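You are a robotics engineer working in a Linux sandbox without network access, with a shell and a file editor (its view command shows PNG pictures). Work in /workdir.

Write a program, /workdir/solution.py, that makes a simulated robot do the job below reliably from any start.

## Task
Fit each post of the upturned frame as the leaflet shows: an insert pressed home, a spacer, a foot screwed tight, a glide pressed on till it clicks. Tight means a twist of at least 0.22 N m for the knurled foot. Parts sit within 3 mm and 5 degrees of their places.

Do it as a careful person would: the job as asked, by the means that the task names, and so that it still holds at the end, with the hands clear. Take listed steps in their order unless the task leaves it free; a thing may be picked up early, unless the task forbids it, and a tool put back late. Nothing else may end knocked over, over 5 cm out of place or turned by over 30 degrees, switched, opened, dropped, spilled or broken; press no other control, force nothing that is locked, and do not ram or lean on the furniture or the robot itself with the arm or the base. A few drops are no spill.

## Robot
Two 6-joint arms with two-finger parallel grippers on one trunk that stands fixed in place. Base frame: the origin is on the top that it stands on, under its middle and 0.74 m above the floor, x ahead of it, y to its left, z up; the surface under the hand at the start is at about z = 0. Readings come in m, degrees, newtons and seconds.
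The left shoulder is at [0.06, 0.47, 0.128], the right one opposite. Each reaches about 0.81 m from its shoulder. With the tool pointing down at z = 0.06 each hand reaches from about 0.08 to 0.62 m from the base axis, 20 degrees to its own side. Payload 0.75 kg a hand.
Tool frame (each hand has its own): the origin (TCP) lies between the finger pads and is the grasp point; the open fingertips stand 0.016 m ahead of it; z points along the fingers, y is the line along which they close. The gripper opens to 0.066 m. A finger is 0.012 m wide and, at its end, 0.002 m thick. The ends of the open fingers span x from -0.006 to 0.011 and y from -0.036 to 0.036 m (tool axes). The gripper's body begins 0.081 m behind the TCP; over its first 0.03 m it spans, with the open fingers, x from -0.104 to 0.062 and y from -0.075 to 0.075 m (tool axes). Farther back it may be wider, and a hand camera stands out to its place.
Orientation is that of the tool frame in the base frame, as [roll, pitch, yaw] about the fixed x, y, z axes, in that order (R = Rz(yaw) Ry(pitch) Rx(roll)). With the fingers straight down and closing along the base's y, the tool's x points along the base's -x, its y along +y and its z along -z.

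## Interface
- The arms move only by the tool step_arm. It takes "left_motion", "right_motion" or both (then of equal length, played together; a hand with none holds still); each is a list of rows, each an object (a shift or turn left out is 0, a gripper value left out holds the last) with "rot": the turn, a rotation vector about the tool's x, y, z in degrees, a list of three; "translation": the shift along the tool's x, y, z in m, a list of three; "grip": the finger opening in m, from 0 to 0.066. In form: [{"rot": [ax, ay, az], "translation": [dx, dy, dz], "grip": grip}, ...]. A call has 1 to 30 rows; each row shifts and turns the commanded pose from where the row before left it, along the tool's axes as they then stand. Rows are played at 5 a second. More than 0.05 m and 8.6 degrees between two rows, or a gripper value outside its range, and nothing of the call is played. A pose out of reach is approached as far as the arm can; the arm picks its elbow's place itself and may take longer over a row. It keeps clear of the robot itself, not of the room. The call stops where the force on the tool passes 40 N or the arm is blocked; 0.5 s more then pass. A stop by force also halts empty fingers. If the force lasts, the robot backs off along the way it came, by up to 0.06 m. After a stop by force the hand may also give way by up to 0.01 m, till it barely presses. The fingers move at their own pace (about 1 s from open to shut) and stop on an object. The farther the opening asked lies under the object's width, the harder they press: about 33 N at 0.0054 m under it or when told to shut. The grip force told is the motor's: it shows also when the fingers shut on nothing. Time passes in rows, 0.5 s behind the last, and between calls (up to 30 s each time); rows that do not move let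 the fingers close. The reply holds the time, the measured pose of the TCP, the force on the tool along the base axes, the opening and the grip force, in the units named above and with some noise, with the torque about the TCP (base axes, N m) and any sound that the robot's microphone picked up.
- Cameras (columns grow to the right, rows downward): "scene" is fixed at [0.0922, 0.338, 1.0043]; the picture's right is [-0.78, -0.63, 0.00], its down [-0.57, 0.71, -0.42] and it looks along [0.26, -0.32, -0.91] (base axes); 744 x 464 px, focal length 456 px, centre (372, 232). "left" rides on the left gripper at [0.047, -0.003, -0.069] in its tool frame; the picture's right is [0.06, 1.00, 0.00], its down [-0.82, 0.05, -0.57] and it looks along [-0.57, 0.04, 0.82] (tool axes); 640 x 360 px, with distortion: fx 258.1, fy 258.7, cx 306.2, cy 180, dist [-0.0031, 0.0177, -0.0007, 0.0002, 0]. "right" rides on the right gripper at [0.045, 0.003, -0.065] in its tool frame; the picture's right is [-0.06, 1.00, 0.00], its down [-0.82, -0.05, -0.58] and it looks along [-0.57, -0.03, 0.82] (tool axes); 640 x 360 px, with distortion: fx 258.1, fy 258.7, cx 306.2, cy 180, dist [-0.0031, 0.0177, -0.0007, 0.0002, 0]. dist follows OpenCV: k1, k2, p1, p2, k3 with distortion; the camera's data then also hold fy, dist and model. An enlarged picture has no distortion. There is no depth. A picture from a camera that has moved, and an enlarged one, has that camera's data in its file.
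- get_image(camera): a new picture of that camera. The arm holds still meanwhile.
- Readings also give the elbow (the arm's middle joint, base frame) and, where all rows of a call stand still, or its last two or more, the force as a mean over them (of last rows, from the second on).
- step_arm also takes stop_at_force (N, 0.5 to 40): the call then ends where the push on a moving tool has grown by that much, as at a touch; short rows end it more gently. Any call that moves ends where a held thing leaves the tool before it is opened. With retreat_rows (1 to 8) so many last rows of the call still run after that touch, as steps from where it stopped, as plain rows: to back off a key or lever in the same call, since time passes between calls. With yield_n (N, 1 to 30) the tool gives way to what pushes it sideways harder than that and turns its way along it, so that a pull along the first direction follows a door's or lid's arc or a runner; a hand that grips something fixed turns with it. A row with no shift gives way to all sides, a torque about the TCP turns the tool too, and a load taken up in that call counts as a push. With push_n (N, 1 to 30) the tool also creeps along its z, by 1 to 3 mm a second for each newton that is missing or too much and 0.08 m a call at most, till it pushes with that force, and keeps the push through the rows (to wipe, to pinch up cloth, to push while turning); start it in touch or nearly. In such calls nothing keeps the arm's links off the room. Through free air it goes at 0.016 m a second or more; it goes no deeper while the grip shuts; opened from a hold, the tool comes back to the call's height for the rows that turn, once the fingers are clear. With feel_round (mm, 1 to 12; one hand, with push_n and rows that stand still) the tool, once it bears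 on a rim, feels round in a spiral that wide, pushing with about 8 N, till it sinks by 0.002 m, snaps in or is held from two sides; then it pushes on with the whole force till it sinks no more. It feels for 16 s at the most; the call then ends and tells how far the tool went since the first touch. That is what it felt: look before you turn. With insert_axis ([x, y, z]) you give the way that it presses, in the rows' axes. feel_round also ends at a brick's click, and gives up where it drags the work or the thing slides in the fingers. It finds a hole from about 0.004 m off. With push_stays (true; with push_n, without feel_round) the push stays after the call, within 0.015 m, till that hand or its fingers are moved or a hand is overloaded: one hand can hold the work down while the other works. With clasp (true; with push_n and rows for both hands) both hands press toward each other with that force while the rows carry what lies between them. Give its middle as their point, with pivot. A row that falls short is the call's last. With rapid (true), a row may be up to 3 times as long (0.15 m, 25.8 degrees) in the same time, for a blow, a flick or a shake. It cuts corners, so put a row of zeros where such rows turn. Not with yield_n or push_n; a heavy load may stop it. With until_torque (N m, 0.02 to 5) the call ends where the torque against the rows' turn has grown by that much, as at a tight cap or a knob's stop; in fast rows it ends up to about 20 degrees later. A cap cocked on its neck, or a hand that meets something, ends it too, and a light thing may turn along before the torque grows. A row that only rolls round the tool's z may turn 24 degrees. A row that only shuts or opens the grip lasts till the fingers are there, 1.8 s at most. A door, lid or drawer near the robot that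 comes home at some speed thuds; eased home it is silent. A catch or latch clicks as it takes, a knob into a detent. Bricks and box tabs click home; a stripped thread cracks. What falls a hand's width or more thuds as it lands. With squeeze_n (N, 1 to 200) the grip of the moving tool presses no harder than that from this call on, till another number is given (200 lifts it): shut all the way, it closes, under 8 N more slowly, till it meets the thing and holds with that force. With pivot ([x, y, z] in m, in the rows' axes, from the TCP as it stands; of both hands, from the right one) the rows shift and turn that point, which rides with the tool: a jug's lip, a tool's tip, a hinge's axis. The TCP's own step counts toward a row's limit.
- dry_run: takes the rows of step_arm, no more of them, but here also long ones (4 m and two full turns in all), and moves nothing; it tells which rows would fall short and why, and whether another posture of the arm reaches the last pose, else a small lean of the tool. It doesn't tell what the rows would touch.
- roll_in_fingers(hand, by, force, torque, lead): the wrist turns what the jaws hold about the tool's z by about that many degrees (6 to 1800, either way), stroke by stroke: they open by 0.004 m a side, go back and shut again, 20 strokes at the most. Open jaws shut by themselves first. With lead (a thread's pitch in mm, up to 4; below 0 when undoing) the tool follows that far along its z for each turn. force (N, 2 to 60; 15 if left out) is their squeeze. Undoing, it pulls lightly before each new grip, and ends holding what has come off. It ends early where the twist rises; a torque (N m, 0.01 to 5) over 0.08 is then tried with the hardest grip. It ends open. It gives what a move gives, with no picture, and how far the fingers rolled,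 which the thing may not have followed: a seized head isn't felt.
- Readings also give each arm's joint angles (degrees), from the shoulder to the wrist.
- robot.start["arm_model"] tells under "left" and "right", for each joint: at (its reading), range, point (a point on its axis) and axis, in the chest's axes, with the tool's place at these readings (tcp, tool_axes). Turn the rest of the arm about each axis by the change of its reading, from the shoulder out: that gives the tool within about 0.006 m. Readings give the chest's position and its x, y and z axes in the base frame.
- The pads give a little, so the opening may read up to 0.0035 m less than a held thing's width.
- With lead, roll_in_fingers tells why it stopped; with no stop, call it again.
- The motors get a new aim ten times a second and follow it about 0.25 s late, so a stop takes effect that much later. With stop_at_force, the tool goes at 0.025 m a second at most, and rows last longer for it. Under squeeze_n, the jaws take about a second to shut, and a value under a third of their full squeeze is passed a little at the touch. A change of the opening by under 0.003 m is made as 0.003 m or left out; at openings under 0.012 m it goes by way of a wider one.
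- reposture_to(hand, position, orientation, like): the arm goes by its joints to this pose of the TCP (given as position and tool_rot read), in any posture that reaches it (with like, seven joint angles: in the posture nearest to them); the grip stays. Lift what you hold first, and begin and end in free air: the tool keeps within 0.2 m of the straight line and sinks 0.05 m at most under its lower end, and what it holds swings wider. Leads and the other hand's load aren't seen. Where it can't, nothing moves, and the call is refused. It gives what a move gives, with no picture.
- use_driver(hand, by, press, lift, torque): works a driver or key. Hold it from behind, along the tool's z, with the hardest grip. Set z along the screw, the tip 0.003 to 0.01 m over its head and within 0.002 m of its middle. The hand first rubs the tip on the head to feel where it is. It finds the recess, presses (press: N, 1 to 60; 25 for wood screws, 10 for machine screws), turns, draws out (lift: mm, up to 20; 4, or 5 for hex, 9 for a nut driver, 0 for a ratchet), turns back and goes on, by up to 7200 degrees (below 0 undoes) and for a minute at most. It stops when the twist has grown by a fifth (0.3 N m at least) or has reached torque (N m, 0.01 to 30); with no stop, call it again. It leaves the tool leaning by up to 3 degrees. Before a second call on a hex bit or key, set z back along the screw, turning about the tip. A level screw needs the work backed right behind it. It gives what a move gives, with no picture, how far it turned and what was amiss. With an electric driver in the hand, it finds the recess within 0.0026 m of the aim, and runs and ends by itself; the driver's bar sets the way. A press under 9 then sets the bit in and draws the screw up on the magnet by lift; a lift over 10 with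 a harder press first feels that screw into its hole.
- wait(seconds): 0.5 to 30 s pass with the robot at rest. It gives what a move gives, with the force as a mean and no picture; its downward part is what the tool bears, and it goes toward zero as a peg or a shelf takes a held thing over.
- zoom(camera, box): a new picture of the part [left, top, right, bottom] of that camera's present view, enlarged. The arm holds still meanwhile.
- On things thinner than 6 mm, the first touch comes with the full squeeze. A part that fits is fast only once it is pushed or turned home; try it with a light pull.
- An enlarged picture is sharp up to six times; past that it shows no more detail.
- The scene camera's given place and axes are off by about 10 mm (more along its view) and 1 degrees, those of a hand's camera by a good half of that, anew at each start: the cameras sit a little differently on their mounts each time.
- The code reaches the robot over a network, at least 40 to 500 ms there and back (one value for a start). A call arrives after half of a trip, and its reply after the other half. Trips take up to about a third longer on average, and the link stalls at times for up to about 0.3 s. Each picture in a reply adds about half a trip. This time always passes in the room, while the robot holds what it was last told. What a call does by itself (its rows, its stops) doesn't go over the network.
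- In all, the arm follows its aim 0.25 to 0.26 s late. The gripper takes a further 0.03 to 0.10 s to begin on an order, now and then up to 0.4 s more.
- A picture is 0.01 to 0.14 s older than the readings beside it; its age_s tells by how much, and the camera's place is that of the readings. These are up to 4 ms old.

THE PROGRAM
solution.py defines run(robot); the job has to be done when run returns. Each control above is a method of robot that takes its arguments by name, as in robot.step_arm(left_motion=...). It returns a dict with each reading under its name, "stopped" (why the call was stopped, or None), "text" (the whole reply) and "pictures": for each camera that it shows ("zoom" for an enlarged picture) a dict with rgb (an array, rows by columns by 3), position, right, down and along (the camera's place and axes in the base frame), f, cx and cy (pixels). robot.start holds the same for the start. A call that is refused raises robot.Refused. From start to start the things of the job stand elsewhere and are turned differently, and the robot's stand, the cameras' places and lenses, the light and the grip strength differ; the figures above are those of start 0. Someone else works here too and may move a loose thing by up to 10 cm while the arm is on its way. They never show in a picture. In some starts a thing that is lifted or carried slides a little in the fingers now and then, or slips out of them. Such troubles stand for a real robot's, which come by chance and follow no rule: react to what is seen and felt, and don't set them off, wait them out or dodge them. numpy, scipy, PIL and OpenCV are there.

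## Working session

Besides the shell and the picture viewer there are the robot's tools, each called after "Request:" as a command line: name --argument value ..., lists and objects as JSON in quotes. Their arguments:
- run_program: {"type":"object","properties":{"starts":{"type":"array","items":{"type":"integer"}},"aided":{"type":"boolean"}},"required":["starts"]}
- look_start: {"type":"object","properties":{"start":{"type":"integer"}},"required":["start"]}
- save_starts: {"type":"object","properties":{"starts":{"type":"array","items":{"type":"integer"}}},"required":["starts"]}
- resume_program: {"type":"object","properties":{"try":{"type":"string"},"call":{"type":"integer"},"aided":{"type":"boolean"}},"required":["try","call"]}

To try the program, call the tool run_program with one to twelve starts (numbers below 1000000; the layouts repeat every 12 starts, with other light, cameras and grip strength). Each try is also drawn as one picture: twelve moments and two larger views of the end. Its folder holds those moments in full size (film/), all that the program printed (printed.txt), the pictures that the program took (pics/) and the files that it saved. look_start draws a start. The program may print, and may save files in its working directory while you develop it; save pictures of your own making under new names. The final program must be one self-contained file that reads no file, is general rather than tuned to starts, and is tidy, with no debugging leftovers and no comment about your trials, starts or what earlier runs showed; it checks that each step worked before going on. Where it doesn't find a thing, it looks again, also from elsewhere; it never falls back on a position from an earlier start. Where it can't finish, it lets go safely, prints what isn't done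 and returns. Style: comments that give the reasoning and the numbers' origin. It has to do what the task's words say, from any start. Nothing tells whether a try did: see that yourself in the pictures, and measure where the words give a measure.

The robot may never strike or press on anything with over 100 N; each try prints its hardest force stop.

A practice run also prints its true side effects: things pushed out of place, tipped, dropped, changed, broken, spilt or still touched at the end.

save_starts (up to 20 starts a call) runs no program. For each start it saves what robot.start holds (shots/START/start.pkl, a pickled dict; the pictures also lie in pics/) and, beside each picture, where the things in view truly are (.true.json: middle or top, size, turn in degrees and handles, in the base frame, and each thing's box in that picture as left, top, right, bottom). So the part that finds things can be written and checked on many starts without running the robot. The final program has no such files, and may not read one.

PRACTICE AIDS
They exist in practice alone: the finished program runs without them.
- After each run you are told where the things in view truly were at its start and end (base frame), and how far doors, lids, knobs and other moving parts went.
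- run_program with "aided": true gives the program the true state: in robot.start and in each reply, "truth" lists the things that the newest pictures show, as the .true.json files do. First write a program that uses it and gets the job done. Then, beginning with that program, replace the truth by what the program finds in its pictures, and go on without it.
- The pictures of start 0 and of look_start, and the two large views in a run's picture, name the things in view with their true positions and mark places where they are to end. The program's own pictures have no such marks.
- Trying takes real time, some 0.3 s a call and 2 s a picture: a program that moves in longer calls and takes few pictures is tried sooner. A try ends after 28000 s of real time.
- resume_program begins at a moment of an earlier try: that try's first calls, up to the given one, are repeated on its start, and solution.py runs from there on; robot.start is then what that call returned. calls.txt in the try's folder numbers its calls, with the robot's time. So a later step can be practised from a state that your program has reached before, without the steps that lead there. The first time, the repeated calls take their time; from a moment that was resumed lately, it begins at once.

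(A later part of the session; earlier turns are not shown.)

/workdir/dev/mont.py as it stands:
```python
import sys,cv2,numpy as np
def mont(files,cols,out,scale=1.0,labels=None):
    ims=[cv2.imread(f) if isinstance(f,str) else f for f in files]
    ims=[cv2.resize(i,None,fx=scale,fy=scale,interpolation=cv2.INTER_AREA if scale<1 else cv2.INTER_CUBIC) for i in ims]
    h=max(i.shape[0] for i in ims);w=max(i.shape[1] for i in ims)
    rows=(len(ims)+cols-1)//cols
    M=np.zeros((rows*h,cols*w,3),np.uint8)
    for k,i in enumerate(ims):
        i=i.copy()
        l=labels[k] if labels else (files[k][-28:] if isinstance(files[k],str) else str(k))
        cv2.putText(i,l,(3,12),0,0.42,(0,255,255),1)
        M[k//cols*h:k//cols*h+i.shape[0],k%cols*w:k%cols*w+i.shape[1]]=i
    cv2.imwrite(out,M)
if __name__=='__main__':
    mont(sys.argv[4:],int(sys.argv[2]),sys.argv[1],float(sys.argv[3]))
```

```bash
cd /workdir; cat dev/src/65_parts.py dev/src/70_hands.py
```

```text
# ---------------------------------------------------------------------------
# Finding parts
# ---------------------------------------------------------------------------

def greyness(view):
    _, red, yellow = np.moveaxis(shades(view), 2, 0)
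    return ramp(np.maximum(red, yellow), 0.7, 0.45)


def looks_plastic(view):
    return greyness(view) * ramp(shades(view)[..., 0], 0.85, 0.7)


def looks_steel(view):
    return greyness(view) * ramp(shades(view)[..., 0], 0.55, 0.7)


def looks_brass(view):
    brightness, red, yellow = np.moveaxis(shades(view), 2, 0)
    # Where it mirrors the lamp it is overexposed, and loses its redness first.
    return np.maximum(ramp(yellow, 1.25, 1.5) * ramp(red / np.maximum(yellow, 0.1), 1.2, 0.95),
                      ramp(brightness, 1.2, 1.4) * ramp(yellow - red, 0.2, 0.5))


def looks_red(view):
    return ramp(shades(view)[..., 1], 2.0, 2.8) * ramp(shades(view)[..., 0], 0.2, 0.35)


class Kind:
    """A sort of part; lengths in mm, from its lower end.

    It is held with `squeeze` newtons by a band that is `width` across and lies between two
    heights. A part can slide by up to 9 mm in the fingers, so their tips go down as far as `tips`.
    `leans` are the angles (degrees) by which its axis can rest off the vertical, the usual one
    first. Once fitted it stands at `seat` above the table. It starts to engage `travel` above
    that, and goes down freely until it is `proud` above it. Fingers that are shut on it meet what
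    it goes onto at the height `ledge` above the table.
    """

    def __init__(self, name, shape, colour, width, band, tips, leans, seat, travel, proud, ledge, squeeze=200):
        self.name, self.shape, self.colour, self.round = name, shape, colour, shape is not INSERT
        self.width, self.tips, self.squeeze = width * MM, tips * MM, squeeze
        self.seat, self.travel, self.proud, self.ledge = seat * MM, travel * MM, proud * MM, ledge * MM
        self.middle = np.array([0, 0, np.mean(band) * MM])
        self.skin = np.vstack([place(solid.at, solid.ring(end, 2 * MM)[0])
                               for solid in shape.solids for end in solid.ends])
        self.height, self.leans = self.skin[:, 2].max(), np.array(leans) * DEG

    def resting(self, spot, angle, azimuth):
        """Its pose on the table with the middle of its band over a spot."""
        attitude = turn_z(azimuth) @ turn_y(angle) @ shift(*-self.middle)
        return shift(*spot[:2], -place(attitude, self.skin)[:, 2].min()) @ attitude

    def azimuths(self, angle):
        if abs(np.sin(angle)) > 0.1:
            return np.arange(0, 360, 15) * DEG
        return [0] if self.round else np.arange(0, 90, 10) * DEG


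INSERTS = Kind("insert", INSERT, looks_plastic, width=38, band=(20, 29), tips=12, leans=(0, 180, 82),
               seat=100, travel=20, proud=1, ledge=120)
SPACERS = Kind("spacer", SPACER, looks_brass, width=26, band=(0, 12), tips=2.5, leans=(0, 90),
               seat=126, travel=3, proud=0, ledge=129)
FEET = Kind("foot", FOOT, looks_steel, width=42, band=(22, 34), tips=21, leans=(0, 180, 54, 90),
            seat=120, travel=18, proud=6, ledge=129)
GLIDES = Kind("glide", GLIDE, looks_red, width=38.6, band=(0, 12), tips=2.5, leans=(0, 180, 90),
              seat=154, travel=6, proud=1, ledge=154, squeeze=5)
KINDS = [INSERTS, SPACERS, FEET, GLIDES]


class Part(Thing):
    """A part of some kind at a pose."""

    def __init__(self, kind, at):
        super().__init__(kind.shape, at)
        self.kind, self.failed_grasps = kind, 0

    @property
    def middle(self):
        return place(self.pose, self.kind.middle)


def sight(view, thing, about, near, far, blockers=(), good=0.92):
    """Fit a thing that should be within the spread `near` of its pose, but may be within `far`."""
    best = Fit([view], thing, near, about, blockers, windows=(6, 4, 2.5, 2, 1.5))
    if best.quality > good:
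        return best
    # A fit finds edges only some pixels off, so it is also started from the best of many guesses.
    guesses = np.random.default_rng(0).normal(size=(4000, 6)) * far
    moves = np.tile(np.eye(4), (len(guesses), 1, 1))
    moves[:, :3, :3], moves[:, :3, 3] = Rotation.from_rotvec(guesses[:, 3:]).as_matrix(), guesses[:, :3]
    moves = about @ moves @ inverse(about)
    bar = best.quality + 0.08
    for move in moves[np.argsort(-Edges(view, thing, blockers, spacing=5).agreement(moves))[:5]]:
        fit = Fit([view], thing, far, about, blockers, start=move @ thing.pose)
        if fit.quality > bar and fit.count > best.count / 2:
            best, bar = fit, fit.quality
    return best


def spread(shifts, turns):
    """Standard deviations of a pose, from mm and degrees."""
    return np.r_[np.array(shifts) * MM, np.array(turns) * DEG]


def colour_match(view, kind, at, blockers=(), contrast=1.0):
    """The share of the kind's colour within a part's outline, less `contrast` times that round it."""
    corners = view.project(place(at, kind.skin))
    low, high = np.maximum(corners.min(axis=0) - 6, 0), np.minimum(corners.max(axis=0) + 6, view.size - 1)
    if np.any(high <= low):
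        return 0.0
    pixels = np.stack(np.meshgrid(*np.linspace(low, high, 30).T), -1).reshape(-1, 2)
    rays, back = view.rays(pixels), inverse(at)
    inside = np.isfinite(kind.shape.entry(place(back, view.eye), rays @ back[:3, :3].T))
    depth = place(inverse(view.pose), place(at, kind.middle))[2]
    rating = sample(kind.colour(view), pixels)
    inner = rating[inside & view.shows(view.eye + rays * depth, blockers)]
    outer = rating[~inside & view.shows(view.on_level(pixels, 0), blockers)]
    return inner.sum() / max(len(inner), 20) - contrast * outer.sum() / max(len(outer), 20)


def blobs(view, kind, blockers):
    """Spots of the area over which the view shows a patch of the kind's colour and about its size."""
    mask = ((kind.colour(view) > 0.5) & (view.silhouette(blockers) == 0)).astype(np.uint8)
    mask = cv2.morphologyEx(mask, cv2.MORPH_CLOSE, np.ones((3, 3)))
    _, _, stats, centres = cv2.connectedComponentsWithStats(mask)
    if len(centres) < 2:
        return []
    spots = view.on_level(centres[1:], kind.middle[2])
    ranges = np.linalg.norm(spots - view.eye, axis=1)
    sizes = np.sqrt(stats[1:, cv2.CC_STAT_AREA]) * ranges / view.focal[0] / kind.width
    keep = (ranges < 0.6) & (sizes > 0.4) & (sizes < 2.2) & view.shows(spots, blockers)
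    for axis, (low, high) in enumerate((AREA_X, AREA_Y)):
        keep &= (spots[:, axis] > low) & (spots[:, axis] < high)
    return list(spots[keep])


def nearest_views(views, kind, spot, blockers):
    """The three nearest views that show most of a part at this spot."""
    skin = place(kind.resting(spot, 0, 0), kind.skin[::8])
    views = sorted((view for view in views if np.linalg.norm(view.eye - spot) < 0.6),
                   key=lambda view: np.linalg.norm(view.eye - spot))
    return list(itertools.islice((view for view in views if view.shows(skin, blockers).mean() > 0.7), 3))


def find_part(views, kind, spot, blockers, radius=14 * MM, contrast=1.0):
    """The part of a kind that lies on the table near a spot, however it lies; None if there is none."""
    step = 1.5 * np.linalg.norm(views[0].eye - spot) / views[0].focal[0]
    steps = np.arange(-radius, radius + step / 2, step)
    moves = np.array([shift(x, y) for x in steps for y in steps])
    # The share of edges found and the colour match add up to 1.35 and more for real parts, and to
    # 1.1 at most for tubes, print and shadows.
    best, best_score = None, 1.2
    for angle in kind.leans:
        guesses = []
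        for azimuth in kind.azimuths(angle):
            guess = Part(kind, kind.resting(spot, angle, azimuth))
            edges = [Edges(view, guess, blockers) for view in views]
            scores = sum(each.agreement(moves) for each in edges) / (sum(len(each.points) for each in edges) + 10)
            guesses.append((scores.max(), moves[scores.argmax()] @ guess.pose))
        for _, at in sorted(guesses, key=lambda guess: -guess[0])[:3]:
            # A foot in the block stands 4 mm higher and may lean by 5 degrees.
            slack = 3 if kind is FEET else 1
            spread = np.r_[5 * MM, 5 * MM, slack * MM, slack * DEG, slack * DEG, 10 * DEG]
            fit = Fit(views, Part(kind, at), spread, shift(*place(at, kind.middle)), blockers)
            score = fit.quality + np.mean([colour_match(view, kind, fit.pose, blockers, contrast) for view in views])
            if score > best_score:
                best, best_score = Part(kind, fit.pose), score
                best.score = score #D
        if best_score > 1.5:
            break
    return best


def find_parts(room, kind, new_views, views, count):
    """Add up to so many parts of a kind that new views show to the room's loose things."""
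    blockers = room.tall_things()
    spots = []
    for spot in (spot for view in new_views for spot in blobs(view, kind, blockers)):
        if min(thing.gap(spot) for thing in room.robot + blockers + room.loose) > 8 * MM:
            near = nearest_views(views, kind, spot, blockers)
            matches = [colour_match(view, kind, kind.resting(spot, 0, 0), blockers) for view in near]
            if near and np.mean(matches) > 0.15:
                spots.append((np.mean(matches), spot, near))
    tried = []
    for _, spot, near in sorted(spots, key=lambda entry: -entry[0]):
        if (count > 0 and all(np.linalg.norm(spot - other) > 15 * MM for other in tried)
                and all(thing.gap(spot) > 8 * MM for thing in room.loose)):
            tried.append(spot)
            part = find_part(near, kind, spot, blockers)
            if part and all(thing.gap(part.middle) > 8 * MM for thing in room.loose):
                room.loose.append(part)
                count -= 1


# ---------------------------------------------------------------------------
# Taking and carrying parts
# ---------------------------------------------------------------------------

TIP_CORNERS = FINGERTIP + np.array([[5.5, 0, 0], [-5.5, 0, 0]]) * MM
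STEEPEST = 52 * DEG      # tilted more, the hand's camera would meet the table
PLAY = 18 * MM           # how much wider than a part the fingers open round it
TIGHT_PLAY = 11 * MM     # the same where there is little room
# Angles between the fingers and a part's axis at which it can be stood upright, and handed over.
STANDING_HOLDS = np.array([0, 10, 20, 30, 40, 50, -20]) * DEG
HANDING_HOLDS = np.array([180, -160, -140, 160, 110, -110, 130, -125, 90, -90]) * DEG
ALL_HOLDS = np.arange(-180, 180, 5) * DEG


def hold_for(kind, angle, deeper=0.0):
    """A part's pose in the tool frame if the fingers come at its band so far off its axis."""
    tool = turn_y(np.pi - angle)
    tip = kind.middle + max(5 * MM, kind.middle[2] - kind.tips) * tool[:3, 2]
    if np.cos(angle) > 0.1:
        tip[2] = max(tip[2], kind.tips + TIP_CORNERS[:, 0].std() * abs(np.sin(angle)))
    return inverse(shift(*tip - deeper * UP) @ tool @ shift(*-FINGERTIP))


class Load:
    """A part in a hand; `hold` is its pose in the tool frame."""

    def __init__(self, arm, part, hold):
        self.arm, self.kind, self.hold = arm, part.kind, hold
        # Held from above it can be stood upright; else it can only be laid down the way it lay.
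        self.upright = lean(hold) > 120 * DEG
        self.lean = 0 if self.upright else min(self.kind.leans, key=lambda angle: abs(angle - lean(part.pose)))

    def part(self, tool=None):
        part = Part(self.kind, (self.arm.tool if tool is None else tool) @ self.hold)
        if self.kind is GLIDES:
            part.shape = glide_shape(min(self.arm.opening, self.kind.width) / MM)
        return part

    def spheres(self):
        rim = place(self.hold, self.kind.skin[::6])
        return np.c_[rim, np.full(len(rim), 1 * MM)]

    def is_held(self):
        # The pads give, so the opening reads up to 3.5 mm under the width.
        return -6 * MM < self.arm.opening - self.kind.width < 2 * MM

    def sight(self):
        """Look, and correct the hold: the part can slide and pitch between the pads. Gives the view."""
        if not self.is_held():
            raise Trouble(f"the {self.kind.name} has slipped out of the fingers")
        view = self.arm.look()
        tool = self.arm.tool_at(view.joints)
        fit = sight(view, self.part(tool), tool @ shift(*FINGERTIP),
                    spread((1.5, 1, 1.5), (1.5, 1.5, 2)), spread((4, 0.7, 5), (1, 8, 1)))
        about=tool@shift(*FINGERTIP); P('  load',self.arm.link.robot.n,round(fit.quality,2),fit.count,(to_vector(inverse(about)@fit.pose@inverse(tool@self.hold)@about)*[1e3,1e3,1e3,57,57,57]).round(1)) #D
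        if fit.quality > 0.5:
            self.hold = inverse(tool) @ fit.pose
        return view


class Way:
    """A tool pose that has a part at its place, and the joint angles to look at that place from."""

    def __init__(self, arm, hold, tool, look, cost, play=PLAY):
        self.arm, self.hold, self.tool, self.look, self.cost, self.play = arm, hold, tool, look, cost, play


def look_joints(arm, tool, height):
    """Joint angles back along the fingers, from which the camera sees past a load to its place."""
    pivot = shift(*tool[:3, 3]) @ turn_z(heading(tool[:3, 3] - arm.shoulder))
    for swing in np.array([0, 8, 16]) * DEG:
        joints = arm.joints_for(pivot @ turn_y(-swing) @ inverse(pivot) @ tool @ shift(-15 * MM, 0, -height))
        if joints is not None:
            return joints
    return None


def headroom(tool, floor):
    """By how much a tool pose has to be raised for the fingertips to stay above a height."""
    return max(0, floor - place(tool, TIP_CORNERS)[:, 2].min())


def tool_for(at, hold, spin):
    """The tool pose that has a part at a pose, spun about its axis; the fingertips stay off the table."""
    tool = at @ turn_z(spin) @ inverse(hold)
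    return shift(z=headroom(tool, 2.5 * MM)) @ tool


def nearest_tool(kind, at, hold, near):
    """Of the tool poses that have a part at a pose, the one most like another."""
    spins = np.arange(0, 360, 1 if kind.round else 90) * DEG
    return tool_for(at, hold, max(spins, key=lambda spin: np.trace(
        (at @ turn_z(spin) @ inverse(hold))[:3, :3].T @ near[:3, :3])))


def best_way(room, arm, kind, at, hold, ignore=(), cramped=False):
    """The best way in which an arm can come down to have a part at a pose, or None.

    Where it is cramped, the search is finer, the fingers open less, and half the margin has to do.
    """
    step, play, least_gap = (5, TIGHT_PLAY, -BODY_MARGIN / 2) if cramped else (15, PLAY, 2 * MM)
    options = []
    for spin in np.arange(0, 360, step if kind.round else 90) * DEG:
        tool = tool_for(at, hold, spin)
        if abs(tool[2, 1]) < np.sin(12 * DEG) and -tool[2, 2] > np.cos(STEEPEST):
            path = [arm.joints_for(tool), arm.joints_for(shift(z=kind.travel + 12 * MM) @ tool)]
            if path[0] is not None and path[1] is not None:
                path.append(look_joints(arm, tool, kind.travel + 55 * MM))
                if path[2] is not None and np.abs(np.diff(path, axis=0)).max() < 40 * DEG:
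                    options.append((tool, path))
    if not options:
        return None
    gaps = room.clearance(arm, [joints for _, path in options for joints in path],
                          kind.width + play, ignore).reshape(-1, 3).min(axis=1)
    # Room to spare counts most; then steep fingers, an unrolled forearm and a bent elbow, which
    # keep the arm exact. Places where the fingers have met something before count against a way.
    found = [Way(arm, hold, tool, path[2],
                 max(0, 18 - gap / MM) + (np.pi - lean(tool)) / DEG / 5 + abs(path[0][3]) / DEG / 6
                 + abs(path[0][5]) / DEG / 40 + max(0, 30 - path[1][2] / DEG) / 2
                 + sum(40 * (tool[:3, 1] @ other[:3, 1]) ** 2 for other in room.balked if distance(tool, other) < 30 * MM),
                 play)
             for (tool, path), gap in zip(options, gaps) if gap > least_gap]
    return min(found, key=lambda way: way.cost, default=None)


def ways_by_hold(room, kind, at, angles, ignore=(), cramped=False):
    """The best way for each arm and angle of hold that has one."""
    found = {(arm, angle): best_way(room, arm, kind, at, hold_for(kind, angle), ignore, cramped)
             for arm in room.arms for angle in angles}
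    return {key: way for key, way in found.items() if way}


def is_allowed(room, way, opening):
    """Near its own body, the robot has to be asked whether it will take a way."""
    arm = way.arm
    if min(thing.gap(way.tool[:3, 3]) for thing in room.robot) > 80 * MM:
        return True
    return arm.is_allowed([way.look, arm.solve_true(shift(z=-2 * MM) @ way.tool, way.look)], opening)


def ways_to_take(room, part):
    """Ways to take a part from the table by arm and angle of hold, of the most convenient sort."""
    if part.failed_grasps < 3:
        for angles, cramped in (STANDING_HOLDS, False), (HANDING_HOLDS, False), (ALL_HOLDS, True):
            ways = ways_by_hold(room, part.kind, part.pose, angles, [part], cramped)
            keys = sorted(ways, key=lambda key: ways[key].cost)[:2 * len(STANDING_HOLDS)]
            ways = {key: ways[key] for key in keys if is_allowed(room, ways[key], part.kind.width + ways[key].play)}
            if ways:
                return ways
    return {}


def grasp(arm, part, squeeze=None):
    """Shut the fingers on a part that lies between them; the pads centre it and set it square."""
    kind, seen = part.kind, inverse(arm.tool) @ part.pose
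    x, _, z = place(seen, kind.middle)
    load = Load(arm, part, shift(x, 0, z) @ turn_y(np.arctan2(seen[0, 2], seen[2, 2])) @ shift(*-kind.middle))
    arm.grip(0, squeeze_n=squeeze or kind.squeeze)
    P('  gripped',arm.opening,arm.reading('finger_force')) #D
    if not load.is_held():
        raise Trouble(f"the fingers closed to {arm.opening / MM:.0f} mm, not on the {kind.name}")
    return load


def release(arm, way):
    """Open the fingers, and rise clear of the part to where it can be seen."""
    kind, arm.load = arm.load.kind, None
    arm.grip(kind.width + way.play)
    arm.go(shift(z=25 * MM) @ arm.tool_at(arm.goal))
    arm.follow([way.look], 0.6)


def pick_up(way, part, tool):
    """From the way's look, come down to a tool pose, grip a part there and lift it."""
    arm, above = way.arm, shift(z=part.kind.travel + 12 * MM) @ tool
    arm.go(above, pace=0.6)
    arm.come_down_to(tool, 1.3 * MM)
    arm.load = grasp(arm, part)
    arm.go(above, pace=0.3)
    arm.follow([way.look], 0.6)
    return arm.load


def look_closely(room, way, part, radius=14 * MM):
    """Go to the way's look and correct a loose part's pose; someone may have moved it."""
    room.travel(way.arm, way.look)
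    seen = find_part([way.arm.look()], part.kind, part.middle, room.tall_things(), radius, contrast=0.2)
    room.lost_at = part.middle
    if seen is None:
        room.loose.remove(part)
        raise Trouble(f"the {part.kind.name} is no longer where it was")
    P(' take',way.arm.link.robot.n,part.kind.name,way.arm.side,(part.middle*1e3).round(),round((np.pi-lean(way.hold))/DEG),round(way.cost),round(way.play*1e3),round(seen.score,2),((seen.middle-part.middle)*1e3).round(1),round(lean(seen.pose)/DEG,1)) #D
    part.pose = seen.pose


def take(room, way, part):
    """Look at a part on the table from near by, and pick it up."""
    arm, kind = way.arm, part.kind
    arm.grip(kind.width + way.play)
    part.failed_grasps += 1
    room.balked.append(way.tool)
    look_closely(room, way, part)
    tool = nearest_tool(kind, part.pose, way.hold, way.tool)
    if np.abs(to_vector(inverse(way.tool) @ tool)[3:]).max() > 15 * DEG or distance(way.tool, tool) > 8 * MM:
        room.balked.pop()
        raise Trouble(f"the {kind.name} lies differently now")
    try:
        return pick_up(way, part, tool)
    finally:
        # Once the fingers have held it, it is no longer there, whatever has happened since.
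        if arm.load:
            room.balked.pop()
            room.loose.remove(part)


def way_to_nudge(room, part):
    """A way to set the shut fingertips on or behind a part, and the stroke that gains it most room."""
    kind, random = part.kind, np.random.default_rng(len(room.balked))
    others = [thing for thing in room.robot + room.unexplored + room.tall_things() + room.loose if thing is not part]
    skin = place(part.pose, kind.skin)
    top = skin[skin[:, 2] > skin[:, 2].max() - 1 * MM].mean(axis=0)
    has_hole = kind in (INSERTS, SPACERS) and abs(part.pose[2, 2]) > 0.9
    options = []
    for direction, azimuth, tilt, roll, on_top in random.uniform(
            (0, 0, -20 * DEG, -25 * DEG, -1), (2 * np.pi, 2 * np.pi, 45 * DEG, 25 * DEG, 1), (4000, 5)):
        along = turn_z(direction)[:3, 0]
        stroke, behind = 35 * MM * along, ((part.middle - skin) @ along).max() + 8 * MM
        tip = top if on_top > 0 else [*(part.middle - behind * along)[:2], 6 * MM]
        tool = shift(*tip) @ tool_attitude(azimuth, tilt) @ turn_x(roll) @ shift(*-FINGERTIP)
        arm = min(room.arms, key=lambda arm: np.linalg.norm(arm.shoulder - tip) + random.uniform(0, 0.2))
        path = [arm.joints_for(move @ tool) for move in (shift(z=40 * MM), np.eye(4), shift(*stroke))]
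        path.append(look_joints(arm, tool, 60 * MM))
        if all(joints is not None for joints in path) and np.abs(np.diff(path, axis=0)).max() < 40 * DEG:
            gaps = np.min([thing.gap(part.middle + np.outer(np.linspace(0, 1, 5), stroke)) for thing in others], axis=0)
            if gaps[1:].min() > min(gaps[0], kind.width) - 1 * MM:
                # A tip on a part's top takes it along for sure only if it hooks into a hole.
                cost = (min(gaps[0], 60 * MM) - min(gaps[-1], 60 * MM)) / MM + 15 * (on_top > 0 and not has_hole)
                cost += sum(10 for other in room.balked if distance(tool, other) < 10 * MM)
                options.append((Way(arm, np.eye(4), tool, path[3], cost), stroke, path))
    options = sorted(options, key=lambda option: option[0].cost)[:400]
    for way, _, path in options:
        gap = room.clearance(way.arm, path, 0, [part]).min()
        way.cost += max(0, 15 - gap / MM) if gap > 0 else np.inf
    for way, stroke, _ in sorted(options, key=lambda option: option[0].cost)[:60]:
        if np.isfinite(way.cost) and is_allowed(room, way, 0):
            return way, stroke
    return None, None


def nudge(room, part):
    """Shift a part that the fingers cannot get round to where there is more room."""
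    way, stroke = way_to_nudge(room, part)
    if way is None:
        # It is looked for afresh, in case it lies otherwise than it seemed.
        room.loose.remove(part)
        room.lost_at = part.middle
        raise Trouble(f"no hand can get at the {part.kind.name}")
    arm, before = way.arm, part.middle
    room.balked.append(way.tool)
    arm.grip(0, squeeze_n=15)
    look_closely(room, way, part)
    tool = shift(*(part.middle - before)[:2]) @ way.tool
    P(' nudge',arm.link.robot.n,round(way.cost),((place(tool,FINGERTIP)-part.middle)*1e3).round(),(stroke*1e3).round(),round(lean(tool)/DEG)) #D
    arm.go(shift(z=40 * MM) @ tool, pace=0.6)
    arm.come_down_to(shift(z=4 * MM) @ tool, 1 * MM)
    arm.sink_to(shift(z=-2 * MM) @ tool)
    arm.go(shift(*stroke) @ arm.tool_at(arm.goal), pace=0.1, stop_at_force=20)
    arm.back_off()
    part.pose, part.failed_grasps = shift(*0.7 * stroke) @ part.pose, 0
    look_closely(room, way, part, radius=28 * MM)


def hand_spheres(tool, opening):
    spheres = np.vstack([finger_spheres(opening), HAND_BODY])
    return place(tool, spheres[:, :3]), spheres[:, 3]


def meeting(room, load, taker):
    """Where two hands can meet with their fingers crossed: joint angles of the giver, and a way for the taker."""
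    kind, giver, hold = load.kind, load.arm, hold_for(load.kind, 0)
    options = []
    for x, spin, cross in itertools.product((0.28, 0.36), np.arange(0, 360, 15) * DEG, (1, -1)):
        # The part is held high between the arms, with its upper end towards the taker.
        at = shift(x, 0, 0.34) @ turn_x(-np.sign(taker.shoulder[1]) * np.pi / 2) @ turn_z(spin) @ shift(*-kind.middle)
        giving = at @ inverse(load.hold)
        taking = at @ turn_z(heading(load.hold[1, :2]) + (1 + cross) * np.pi / 2) @ inverse(hold)
        postures = [giver.joints_for(giving), taker.joints_for(taking), look_joints(taker, taking, 60 * MM)]
        if all(joints is not None for joints in postures) and np.abs(postures[1] - postures[2]).max() < 40 * DEG:
            (first, first_radii), (second, second_radii) = (hand_spheres(tool, kind.width + PLAY) for tool in (giving, taking))
            gap = min((np.linalg.norm(first[:, None] - second, axis=2) - first_radii[:, None] - second_radii).min(),
                      *room.clearance(giver, postures[:1], OPEN), *room.clearance(taker, postures[1:], OPEN))
            cost = max(0, 15 - gap / MM) + sum(abs(joints[3]) + abs(joints[5]) for joints in postures) / DEG / 60
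            if gap > 2 * MM:
                options.append((postures[0], Way(taker, hold, taking, postures[2], cost)))
    if not options:
        raise Trouble(f"the hands cannot meet to turn the {kind.name} over")
    return min(options, key=lambda option: option[1].cost)


def hand_over(room, load):
    """Pass a part that is held from below or from the side to the other hand, which takes it from above."""
    kind, giver = load.kind, load.arm
    taker = room.arms[1 - room.arms.index(giver)]
    joints, way = meeting(room, load, taker)
    room.travel(giver, joints)
    taker.grip(kind.width + PLAY)
    room.move(taker, way.look)
    load.sight()
    part = load.part()
    # Each arm's errors were measured with the hand pointing down; here they are larger.
    fit = sight(taker.look(), part, part.pose @ shift(*kind.middle),
                spread((3, 3, 3), (2, 2, 3)), spread((7, 7, 4), (2, 2, 3)))
    P('  meet',taker.link.robot.n,round(way.cost),round(fit.quality,2),(to_vector(inverse(part.pose)@fit.pose)*[1e3,1e3,1e3,57,57,57]).round(1),(joints/DEG).round(),(way.look/DEG).round()) #D
    if fit.quality < 0.55:
        raise Trouble(f"the {taker.side} camera does not make out the {kind.name} in the other hand")
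    part.pose = fit.pose
    tool = nearest_tool(kind, part.pose, way.hold, way.tool)
    try:
        taker.go(tool @ shift(z=-25 * MM))
        taker.come_down_to(tool, 1.3 * MM, back=-tool[:3, 2])
        taker.load, giver.load = grasp(taker, part), None
    finally:
        # Whichever hand is empty now lets go and draws straight back.
        empty = taker if giver.load else giver
        empty.grip(kind.width + PLAY)
        empty.go(empty.tool_at(empty.goal) @ shift(z=-70 * MM))
    room.park(giver)
    taker.load.sight()
    return taker.load
```

```bash
cd /workdir; cat dev/lib.py dev/rec.py dev/e0.py; cat /tmp/w/a1.py
```

```text
import glob as _g, json
for _f in sorted(_g.glob('/workdir/dev/src/*.py')): exec(compile(open(_f).read(),_f,'exec'))
import pickle, glob
np.set_printoptions(precision=4,suppress=True,linewidth=170)
import sys; sys.path.insert(0,"/workdir/dev")
from mont import mont
def load(run):
    """list of (name, kwargs, reply) with pictures restored"""
    run=glob.glob(f'/workdir/runs/{run}')[0]; L=[]
    with open(run+'/rec.pkl','rb') as f:
        while True:
            try: L.append(pickle.load(f))
            except EOFError: break
    fs=sorted([f for f in glob.glob(run+'/pics/*.png') if not f.split('/')[-1].startswith('000_')],key=lambda f:int(f.split('/')[-1].split('_')[0])); j=0
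    for i,(n,k,r) in enumerate(L):
        for c,p in r.get('pictures',{}).items():
            if i==0: p['file']=f'{run}/pics/000_{c}.png'
            else: p['file']=fs[j]; j+=1
    return L
def pic(p):
    if isinstance(p,str): p=dict(json.load(open(p[:-4]+'.json')),file=p)
    return dict(p,rgb=cv2.imread(p['file'])[:,:,::-1].copy())
def bright(rgb,sc=1,g=0.6):
    im=cv2.resize(rgb[:,:,::-1],None,fx=sc,fy=sc,interpolation=cv2.INTER_CUBIC); return (255*(im/255.)**g).astype(np.uint8)
def dots(im,uv,sc=1,col=(0,255,0),r=1):
    for u in uv:
        if np.abs(u).max()<5000: cv2.circle(im,tuple(int(x) for x in np.round((u+.5)*sc-.5)),r,col,-1)
    return im
class FakeRobot:
    def __init__(s,L): s.start=dict(L[0][2]); s.start['pictures']={c:pic(p) for c,p in s.start['pictures'].items()}
def replay(run,sel=None):
    """room, views (calibrated, with .n = call number, .truth), list"""
    L=load(run); st=pickle.load(open(glob.glob(f'/workdir/runs/{run}')[0]+'/state.pkl','rb')); link=Link(FakeRobot(L)); arms=[Arm(link,'left'),Arm(link,'right')]
    for a,e in zip(arms,st['errors']): a.errors=e; a.calibrated=True; a.register(a.first_view)
    room=Room(arms); room.frame=Thing(FRAME,st['frame']); room.leaflet=[Thing(LEAFLET,st['leaflet']),Thing(LEAFLET_STAND,st['leaflet'])]; V=[]; tr=None
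    for i,(n,k,r) in enumerate(L):
        if 'left_position' in r: link.readings=r
        if r.get('truth'): tr=r['truth']
        if n=='get_image' and k['camera']!='scene' and (sel is None or i in sel):
            a=arms[k['camera']=='right']; a.aim=np.zeros(6); v=a.view(pic(r['pictures'][k['camera']])); v.n=i; v.truth=tr; V.append(v)
    return room,V,L
def truth_parts(L,room):
    T={}
    for n,k,r in L:
        for t in r.get('truth') or []: T[t['name'].split()[-1],tuple(t['centre'])]=t
    f=[t for k,t in T.items() if k[0]=='frame'][0]; F=shift(*f['centre'][:2])@turn_z(f['yaw']*DEG)
    if F[:3,0]@room.frame.pose[:3,0]<0: F=F@turn_z(np.pi)
    G=room.frame.pose@inverse(F)
    return [(k[0],place(G,t['centre']),t) for k,t in T.items() if k[0]!='frame']
def P(*a): print(*a)
def replay2(run,origin):
    """views of a resumed run: room, {call: view}, list"""
    room,_,L0=replay(origin,sel=[]); link=room.arms[0].link
    run=glob.glob(f'/workdir/runs/{run}')[0]; L=[]
    with open(run+'/rec.pkl','rb') as f:
        while True:
            try: L.append(pickle.load(f))
            except EOFError: break
    fs=sorted(glob.glob(run+'/pics/*.png'),key=lambda f:int(f.split('/')[-1].split('_')[0]))
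    need=sum(len(r.get('pictures',{})) for n,k,r in L[1:]); fs=fs[len(fs)-need:]; j=0; V={}
    n0=int(open(run+'/calls.txt').read().strip().split('\n')[-1].split()[0])-len(L)+1
    for i,(n,k,r) in enumerate(L):
        if 'left_position' in r: link.readings=r
        if i and n=='get_image':
            p=r['pictures'][k['camera']]; p['file']=fs[j]; j+=1
            a=room.arms[k['camera']=='right']; a.aim=np.zeros(6); v=a.view(pic(p)); v.n=n0+i; v.truth=r.get('truth'); V[v.n]=v
    return room,V,L
def overlay(v,things,box=None,sc=2):
    im=bright(v.rgb,sc,0.8)
    for t in things: dots(im,Edges(v,t,spacing=4).pixels,sc)
    return im if box is None else im[box[1]*sc:box[3]*sc,box[0]*sc:box[2]*sc]
def job_at(run,n,origin=None):
    """offline Job from the checkpoint at or before call n of a run (no robot)"""
    run=glob.glob(f'/workdir/runs/{run}')[0]; ck=None
    with open(run+'/ck.pkl','rb') as f:
        while True:
            try: c=pickle.load(f)
            except EOFError: break
            if c['n']<=n: ck=c
    o=ck['origin'].split('/')[-1]; L=load(o); job=Job(FakeRobot(L)); room=job.room; link=job.link; link.robot.n=n
    for a,e,pk in zip(job.arms,ck['errors'],ck['parked']): a.errors=e; a.calibrated=True; a.register(a.first_view); a.parked=pk
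    for i,(nm,k,r) in enumerate(L[:52]):
        if 'left_position' in r: link.readings=r
        if nm=='get_image':
            a=job.arms[k['camera']=='right']; a.aim=np.zeros(6); job.survey.views.append(a.view(pic(r['pictures'][k['camera']])))
    M=[]
    with open(run+'/rec.pkl','rb') as f:
        while True:
            try: M.append(pickle.load(f))
            except EOFError: break
    n0=0 if run.endswith(o) else int(open(run+'/calls.txt').read().strip().split('\n')[-1].split()[0])-len(M)+1
    for i,(nm,k,r) in enumerate(M):
        if n0+i<=n and 'left_position' in r: link.readings=r
    for a in job.arms: a.aim=np.zeros(6); a.lose_aim()
    room.frame=Thing(FRAME,ck['frame']); job.survey.mark_leaflet(Thing(LEAFLET,ck['leaflet']))
    KN={k.name:k for k in KINDS}
    room.loose=[Part(KN[k],at) for k,at in ck['loose']]
    for p,ks,x in zip(job.posts,ck['posts'],ck['proud']): p.kinds=[KN[k] for k in ks]; p.proud=x
    job.update_frame(room.frame.pose)
    return job
def show(L,a,b,side='left'):
    for i in range(a,b+1):
        n,k,r=L[i]; m=k.get(side+'_motion') or k.get('left_motion') or k.get('right_motion') or []
        tot=np.sum([x.get('translation',[0,0,0]) for x in m],0)*1e3 if m else ''
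        print(i,n,len(m),np.round(tot,1) if m else '',{a:b for a,b in k.items() if 'motion' not in a and a not in('like','orientation')},np.round(np.array(r.get(side+'_position',[0,0,0]))*1e3,1),r.get(side+'_ft_force'),r.get(side+'_grip_width'),r.get('heard') or '',(r.get('stopped') or '')[:70],r.get('refused',''))
def view_at(job,L,n):
    for i in range(n,-1,-1):
        if 'left_position' in L[i][2]: job.link.readings=L[i][2]; break
    k=L[n][1]; a=job.arms[k['camera']=='right']; a.aim=np.zeros(6); v=a.view(pic(L[n][2]['pictures'][k['camera']])); v.n=n; v.truth=L[n][2].get('truth'); return v
def fitted_shape(job):
    shape=FRAME
    for each in job.posts:
        for kind,h in each.heights(): shape=shape.joined(kind.shape,each.at@shift(z=h))
    return shape
def overlay2(v,t,blockers=(),sc=2):
    im=bright(v.rgb,sc,0.6); e=Edges(v,t,blockers); o,s=e.offsets(1.5); ok=(s>FAINT_EDGE)&(abs(o)<1)
    dots(im,e.pixels[ok],sc); dots(im,e.pixels[~ok],sc,(0,0,255)); return im
def rp(r,side): return pose(Rotation.from_euler('xyz',r[side+'_tool_rot'],degrees=True).as_matrix(),r[side+'_position'])
def commands(L,side):
    """integrated commanded pose per call"""
    C=None; out={}
    for i,(n,k,r) in enumerate(L):
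        if n=='reposture_to' and k['hand']==side and 'refused' not in r: C=pose(Rotation.from_euler('xyz',k['orientation'],degrees=True).as_matrix(),k['position'])
        if side+'_motion' in k and C is not None and 'refused' not in r:
            for x in k[side+'_motion']: C=C@from_vector(np.r_[x.get('translation',[0,0,0]),np.array(x.get('rot',[0,0,0]))*DEG])
            if r['stopped']: C=rp(r,side)
        if C is not None and (side+'_motion' in k or k.get('hand')==side) and 'refused' not in r: out[i]=C
    return out
def cks(run):
    out=[]
    with open(glob.glob(f'/workdir/runs/{run}')[0]+'/ck.pkl','rb') as f:
        while True:
            try: out.append(pickle.load(f))
            except EOFError: return out
def apply_ck(job,ck,frame=None):
    KN={k.name:k for k in KINDS}
    for p,ks,x in zip(job.posts,ck['posts'],ck['proud']): p.kinds=[KN[k] for k in ks]; p.proud=x
    job.room.loose=[Part(KN[k],at) for k,at in ck['loose']]
    job.update_frame(ck['frame'] if frame is None else frame)
def truth_job(s):
    """offline Job from the saved truth of a start (no arm errors)"""
    st=pickle.load(open(f'/workdir/shots/{s}/start.pkl','rb'))
    class R: start=st; n=0
    job=Job(R); room=job.room; T={}
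    for f in glob.glob(f'/workdir/shots/{s}/pics/*.true.json'):
        d=json.load(open(f)); d=d if isinstance(d,list) else d.get('things',d)
        for t in d: T[t['name'].split()[-1],tuple(t['centre'])]=t
    KN={k.name:k for k in KINDS}
    for (nm,c),t in T.items():
        if nm=='frame': room.frame=Thing(FRAME,shift(*c[:2])@turn_z(t['yaw']*DEG))
        elif nm in KN: room.loose.append(Part(KN[nm],shift(z=.004*(c[2]>.022))@KN[nm].resting(np.array(c),t.get('tilt',0)*DEG,t['yaw']*DEG)))
    front={0:.60,1:.52,2:.66,3:.52}.get(s,.56)
    room.unexplored=[block((0,1),(-1,AREA_Y[0]),0.07)]
    job.update_frame(room.frame.pose); return job

# ======================= DEV ONLY =======================
import pickle, time, sys, traceback, os
np.set_printoptions(precision=4,suppress=True,linewidth=170)
_out=None
def P(*a):
    global _out
    if _out is None: _out=open('out.txt','w')
    print(*a,file=_out,flush=True)
class Rec:
    def __init__(s,robot):
        s._r=robot; s.start=robot.start; s.Refused=robot.Refused; s.n=0; s.truth=robot.start.get('truth'); s.f=open('rec.pkl','wb'); s._put('start',{},robot.start); s.t0=time.time()
    def _put(s,name,kw,r):
        rec=dict(r); rec['pictures']={c:{a:b for a,b in p.items() if a!='rgb'} for c,p in r.get('pictures',{}).items()}
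        pickle.dump((name,kw,rec),s.f); s.f.flush()
    def __getattr__(s,name):
        def f(**kw):
            s.n+=1
            try: r=getattr(s._r,name)(**kw)
            except s.Refused as e:
                s._put(name,kw,{'refused':str(e)}); raise
            if r.get('truth'): s.truth=r['truth']
            s._put(name,kw,r); return r
        return f
def extra(r): return r['text'].split('chest axes')[1].split('\n',1)[-1].split(']]')[-1].replace('\n',' ')[:400]
KN={k.name:k for k in KINDS}
def _load(run):
    L=[]
    with open(run+'/rec.pkl','rb') as f:
        while True:
            try: L.append(pickle.load(f))
            except EOFError: break
    import glob
    fs=sorted([f for f in glob.glob(run+'/pics/*.png') if not f.split('/')[-1].startswith('000_')],key=lambda f:int(f.split('/')[-1].split('_')[0])); j=0
    for i,(n,k,r) in enumerate(L):
        for c,p in r.get('pictures',{}).items():
            if i==0: p['file']=f'{run}/pics/000_{c}.png'
            else: p['file']=fs[j]; j+=1
    return L
def _pic(p): return dict(p,rgb=cv2.imread(p['file'])[:,:,::-1].copy())
def CK(job):
    room=job.room; rb=job.arms[0].link.robot
    with open('ck.pkl','ab') as f:
        pickle.dump(dict(n=rb.n,origin=getattr(job,'origin',os.getcwd()),errors=[a.errors for a in job.arms],frame=room.frame.pose,leaflet=room.leaflet[0].pose,
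            loose=[(p.kind.name,p.pose) for p in room.loose],posts=[[k.name for k in p.kinds] for p in job.posts],proud=[p.proud for p in job.posts],flags=[(p.loose,p.snapped,p.binds) for p in job.posts],parked=[a.parked for a in job.arms]),f)
    P('CK',rb.n)
def RESUME(robot,run,n):
    run='/workdir/runs/'+run; ck=None
    with open(run+'/ck.pkl','rb') as f:
        while True:
            try: c=pickle.load(f)
            except EOFError: break
            if c['n']<=n: ck=c
    L=_load(ck['origin']); now=robot.start; robot.n=n
    robot.start=dict(L[0][2]); robot.start['pictures']={c:_pic(p) for c,p in robot.start['pictures'].items()}
    job=Job(robot); job.origin=ck['origin']; room=job.room; link=job.arms[0].link
    for a,e,pk in zip(job.arms,ck['errors'],ck['parked']): a.errors=e; a.calibrated=True; a.register(a.first_view); a.parked=pk
    for i,(nm,k,r) in enumerate(L[:52]):
        if 'left_position' in r: link.readings=r
        if nm=='get_image':
            a=job.arms[k['camera']=='right']; a.aim=np.zeros(6); job.survey.views.append(a.view(_pic(r['pictures'][k['camera']])))
    link.readings=now if 'left_position' in now else robot.wait(seconds=.5)
    for a in job.arms: a.aim=np.zeros(6); a.lose_aim()
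    room.frame=Thing(FRAME,ck['frame']); job.survey.mark_leaflet(Thing(LEAFLET,ck['leaflet']))
    room.loose=[Part(KN[k],at) for k,at in ck['loose']]
    for p,ks in zip(job.posts,ck['posts']): p.kinds=[KN[k] for k in ks]
    for p,x in zip(job.posts,ck.get('proud',[0]*4)): p.proud=x
    for p,x in zip(job.posts,ck.get('flags',[])): p.loose,p.snapped,p.binds=x
    job.update_frame(room.frame.pose)
    return job
def tr(robot,post): 
    return [(t['name'].split()[-1][0],[round(c*1e3) for c in t['centre']],t.get('tilt')) for t in robot.truth or [] if t['centre'][2]>.05 and np.linalg.norm(np.array(t['centre'][:2])-post.seat(INSERTS)[:2,3])<.04]
def ST0(job): pickle.dump(dict(errors=[a.errors for a in job.arms],frame=job.room.frame.pose,leaflet=job.room.leaflet[0].pose),open('state.pkl','wb'))

exec(open('/workdir/dev/lib.py').read())
import re,os
rows=[]
for run in sorted(glob.glob('/workdir/runs/01[68]_*')):
    L=[]
    with open(run+'/rec.pkl','rb') as f:
        while True:
            try: L.append(pickle.load(f))
            except EOFError: break
    st=pickle.load(open(run+'/state.pkl','rb'))
    lines=open(run+'/out.txt').read().split('\n'); load_=post_=None
    for ln in lines:
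        nums=lambda s:[float(x) for x in re.findall(r'-?\d+\.?\d*',s)]
        if ln.startswith('  load'): load_=nums(ln)
        if ln.startswith('  post'): post_=nums(ln)
        if ln.startswith('  over'):
            a=nums(ln); n=int(a[0]); miss=np.array(a[1:4]); k,r=L[n][1],L[n][2]
            side='left' if 'left_motion' in k else 'right'
            T=rp(r,side); tr=r.get('truth') or []
            c=[t for t in tr if np.linalg.norm(np.array(t['centre'])-T[:3,3])<.05 and 'frame' not in t['name']]
            if not c: continue
            held=max(c,key=lambda t:t['centre'][2]); kind=held['name'].split()[-1]
            # post axis from inserts' truth in the following calls
            ax=None
            for m in range(n,min(n+40,len(L))):
                c=[t for t in L[m][2].get('truth') or [] if 'insert' in t['name'] and abs(t['centre'][2]-.1155)<.001 and np.linalg.norm(np.array(t['centre'][:2])-held['centre'][:2])<.01]
                if c: ax=np.array(c[0]['centre'][:2]); break
            if ax is None: continue
            e=(np.array(held['centre'][:2])-ax)*1e3
            ex=unit(T[:2,0]); ey=np.array([ex[1],-ex[0]])
            d=e-miss[:2]
            rows.append((kind,os.path.basename(run),n,side[0],round(180-lean(T)/DEG),e@ex,e@ey,d@ex,d@ey,held['centre'][2]*1e3-miss[2],held.get('tilt'),load_[3:9],post_[3:6]))
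for kind in ['insert','spacer','foot','glide']:
    R=[r for r in rows if r[0]==kind]; A=np.array([r[5:11] for r in R],float)
    print(kind,len(R),'mean',A.mean(0).round(2),'sd',A.std(0).round(2),'load corr',np.median([r[11] for r in R],0),np.std([r[11] for r in R],0).round(1),'post',np.median([r[12] for r in R],0))
    for r in R:
        if np.hypot(r[7],r[8])>1.9: print('   ',r[1:5],np.round(r[5:11],1),r[11],r[12])
pickle.dump(rows,open('/tmp/w/rows.pkl','wb'))
```

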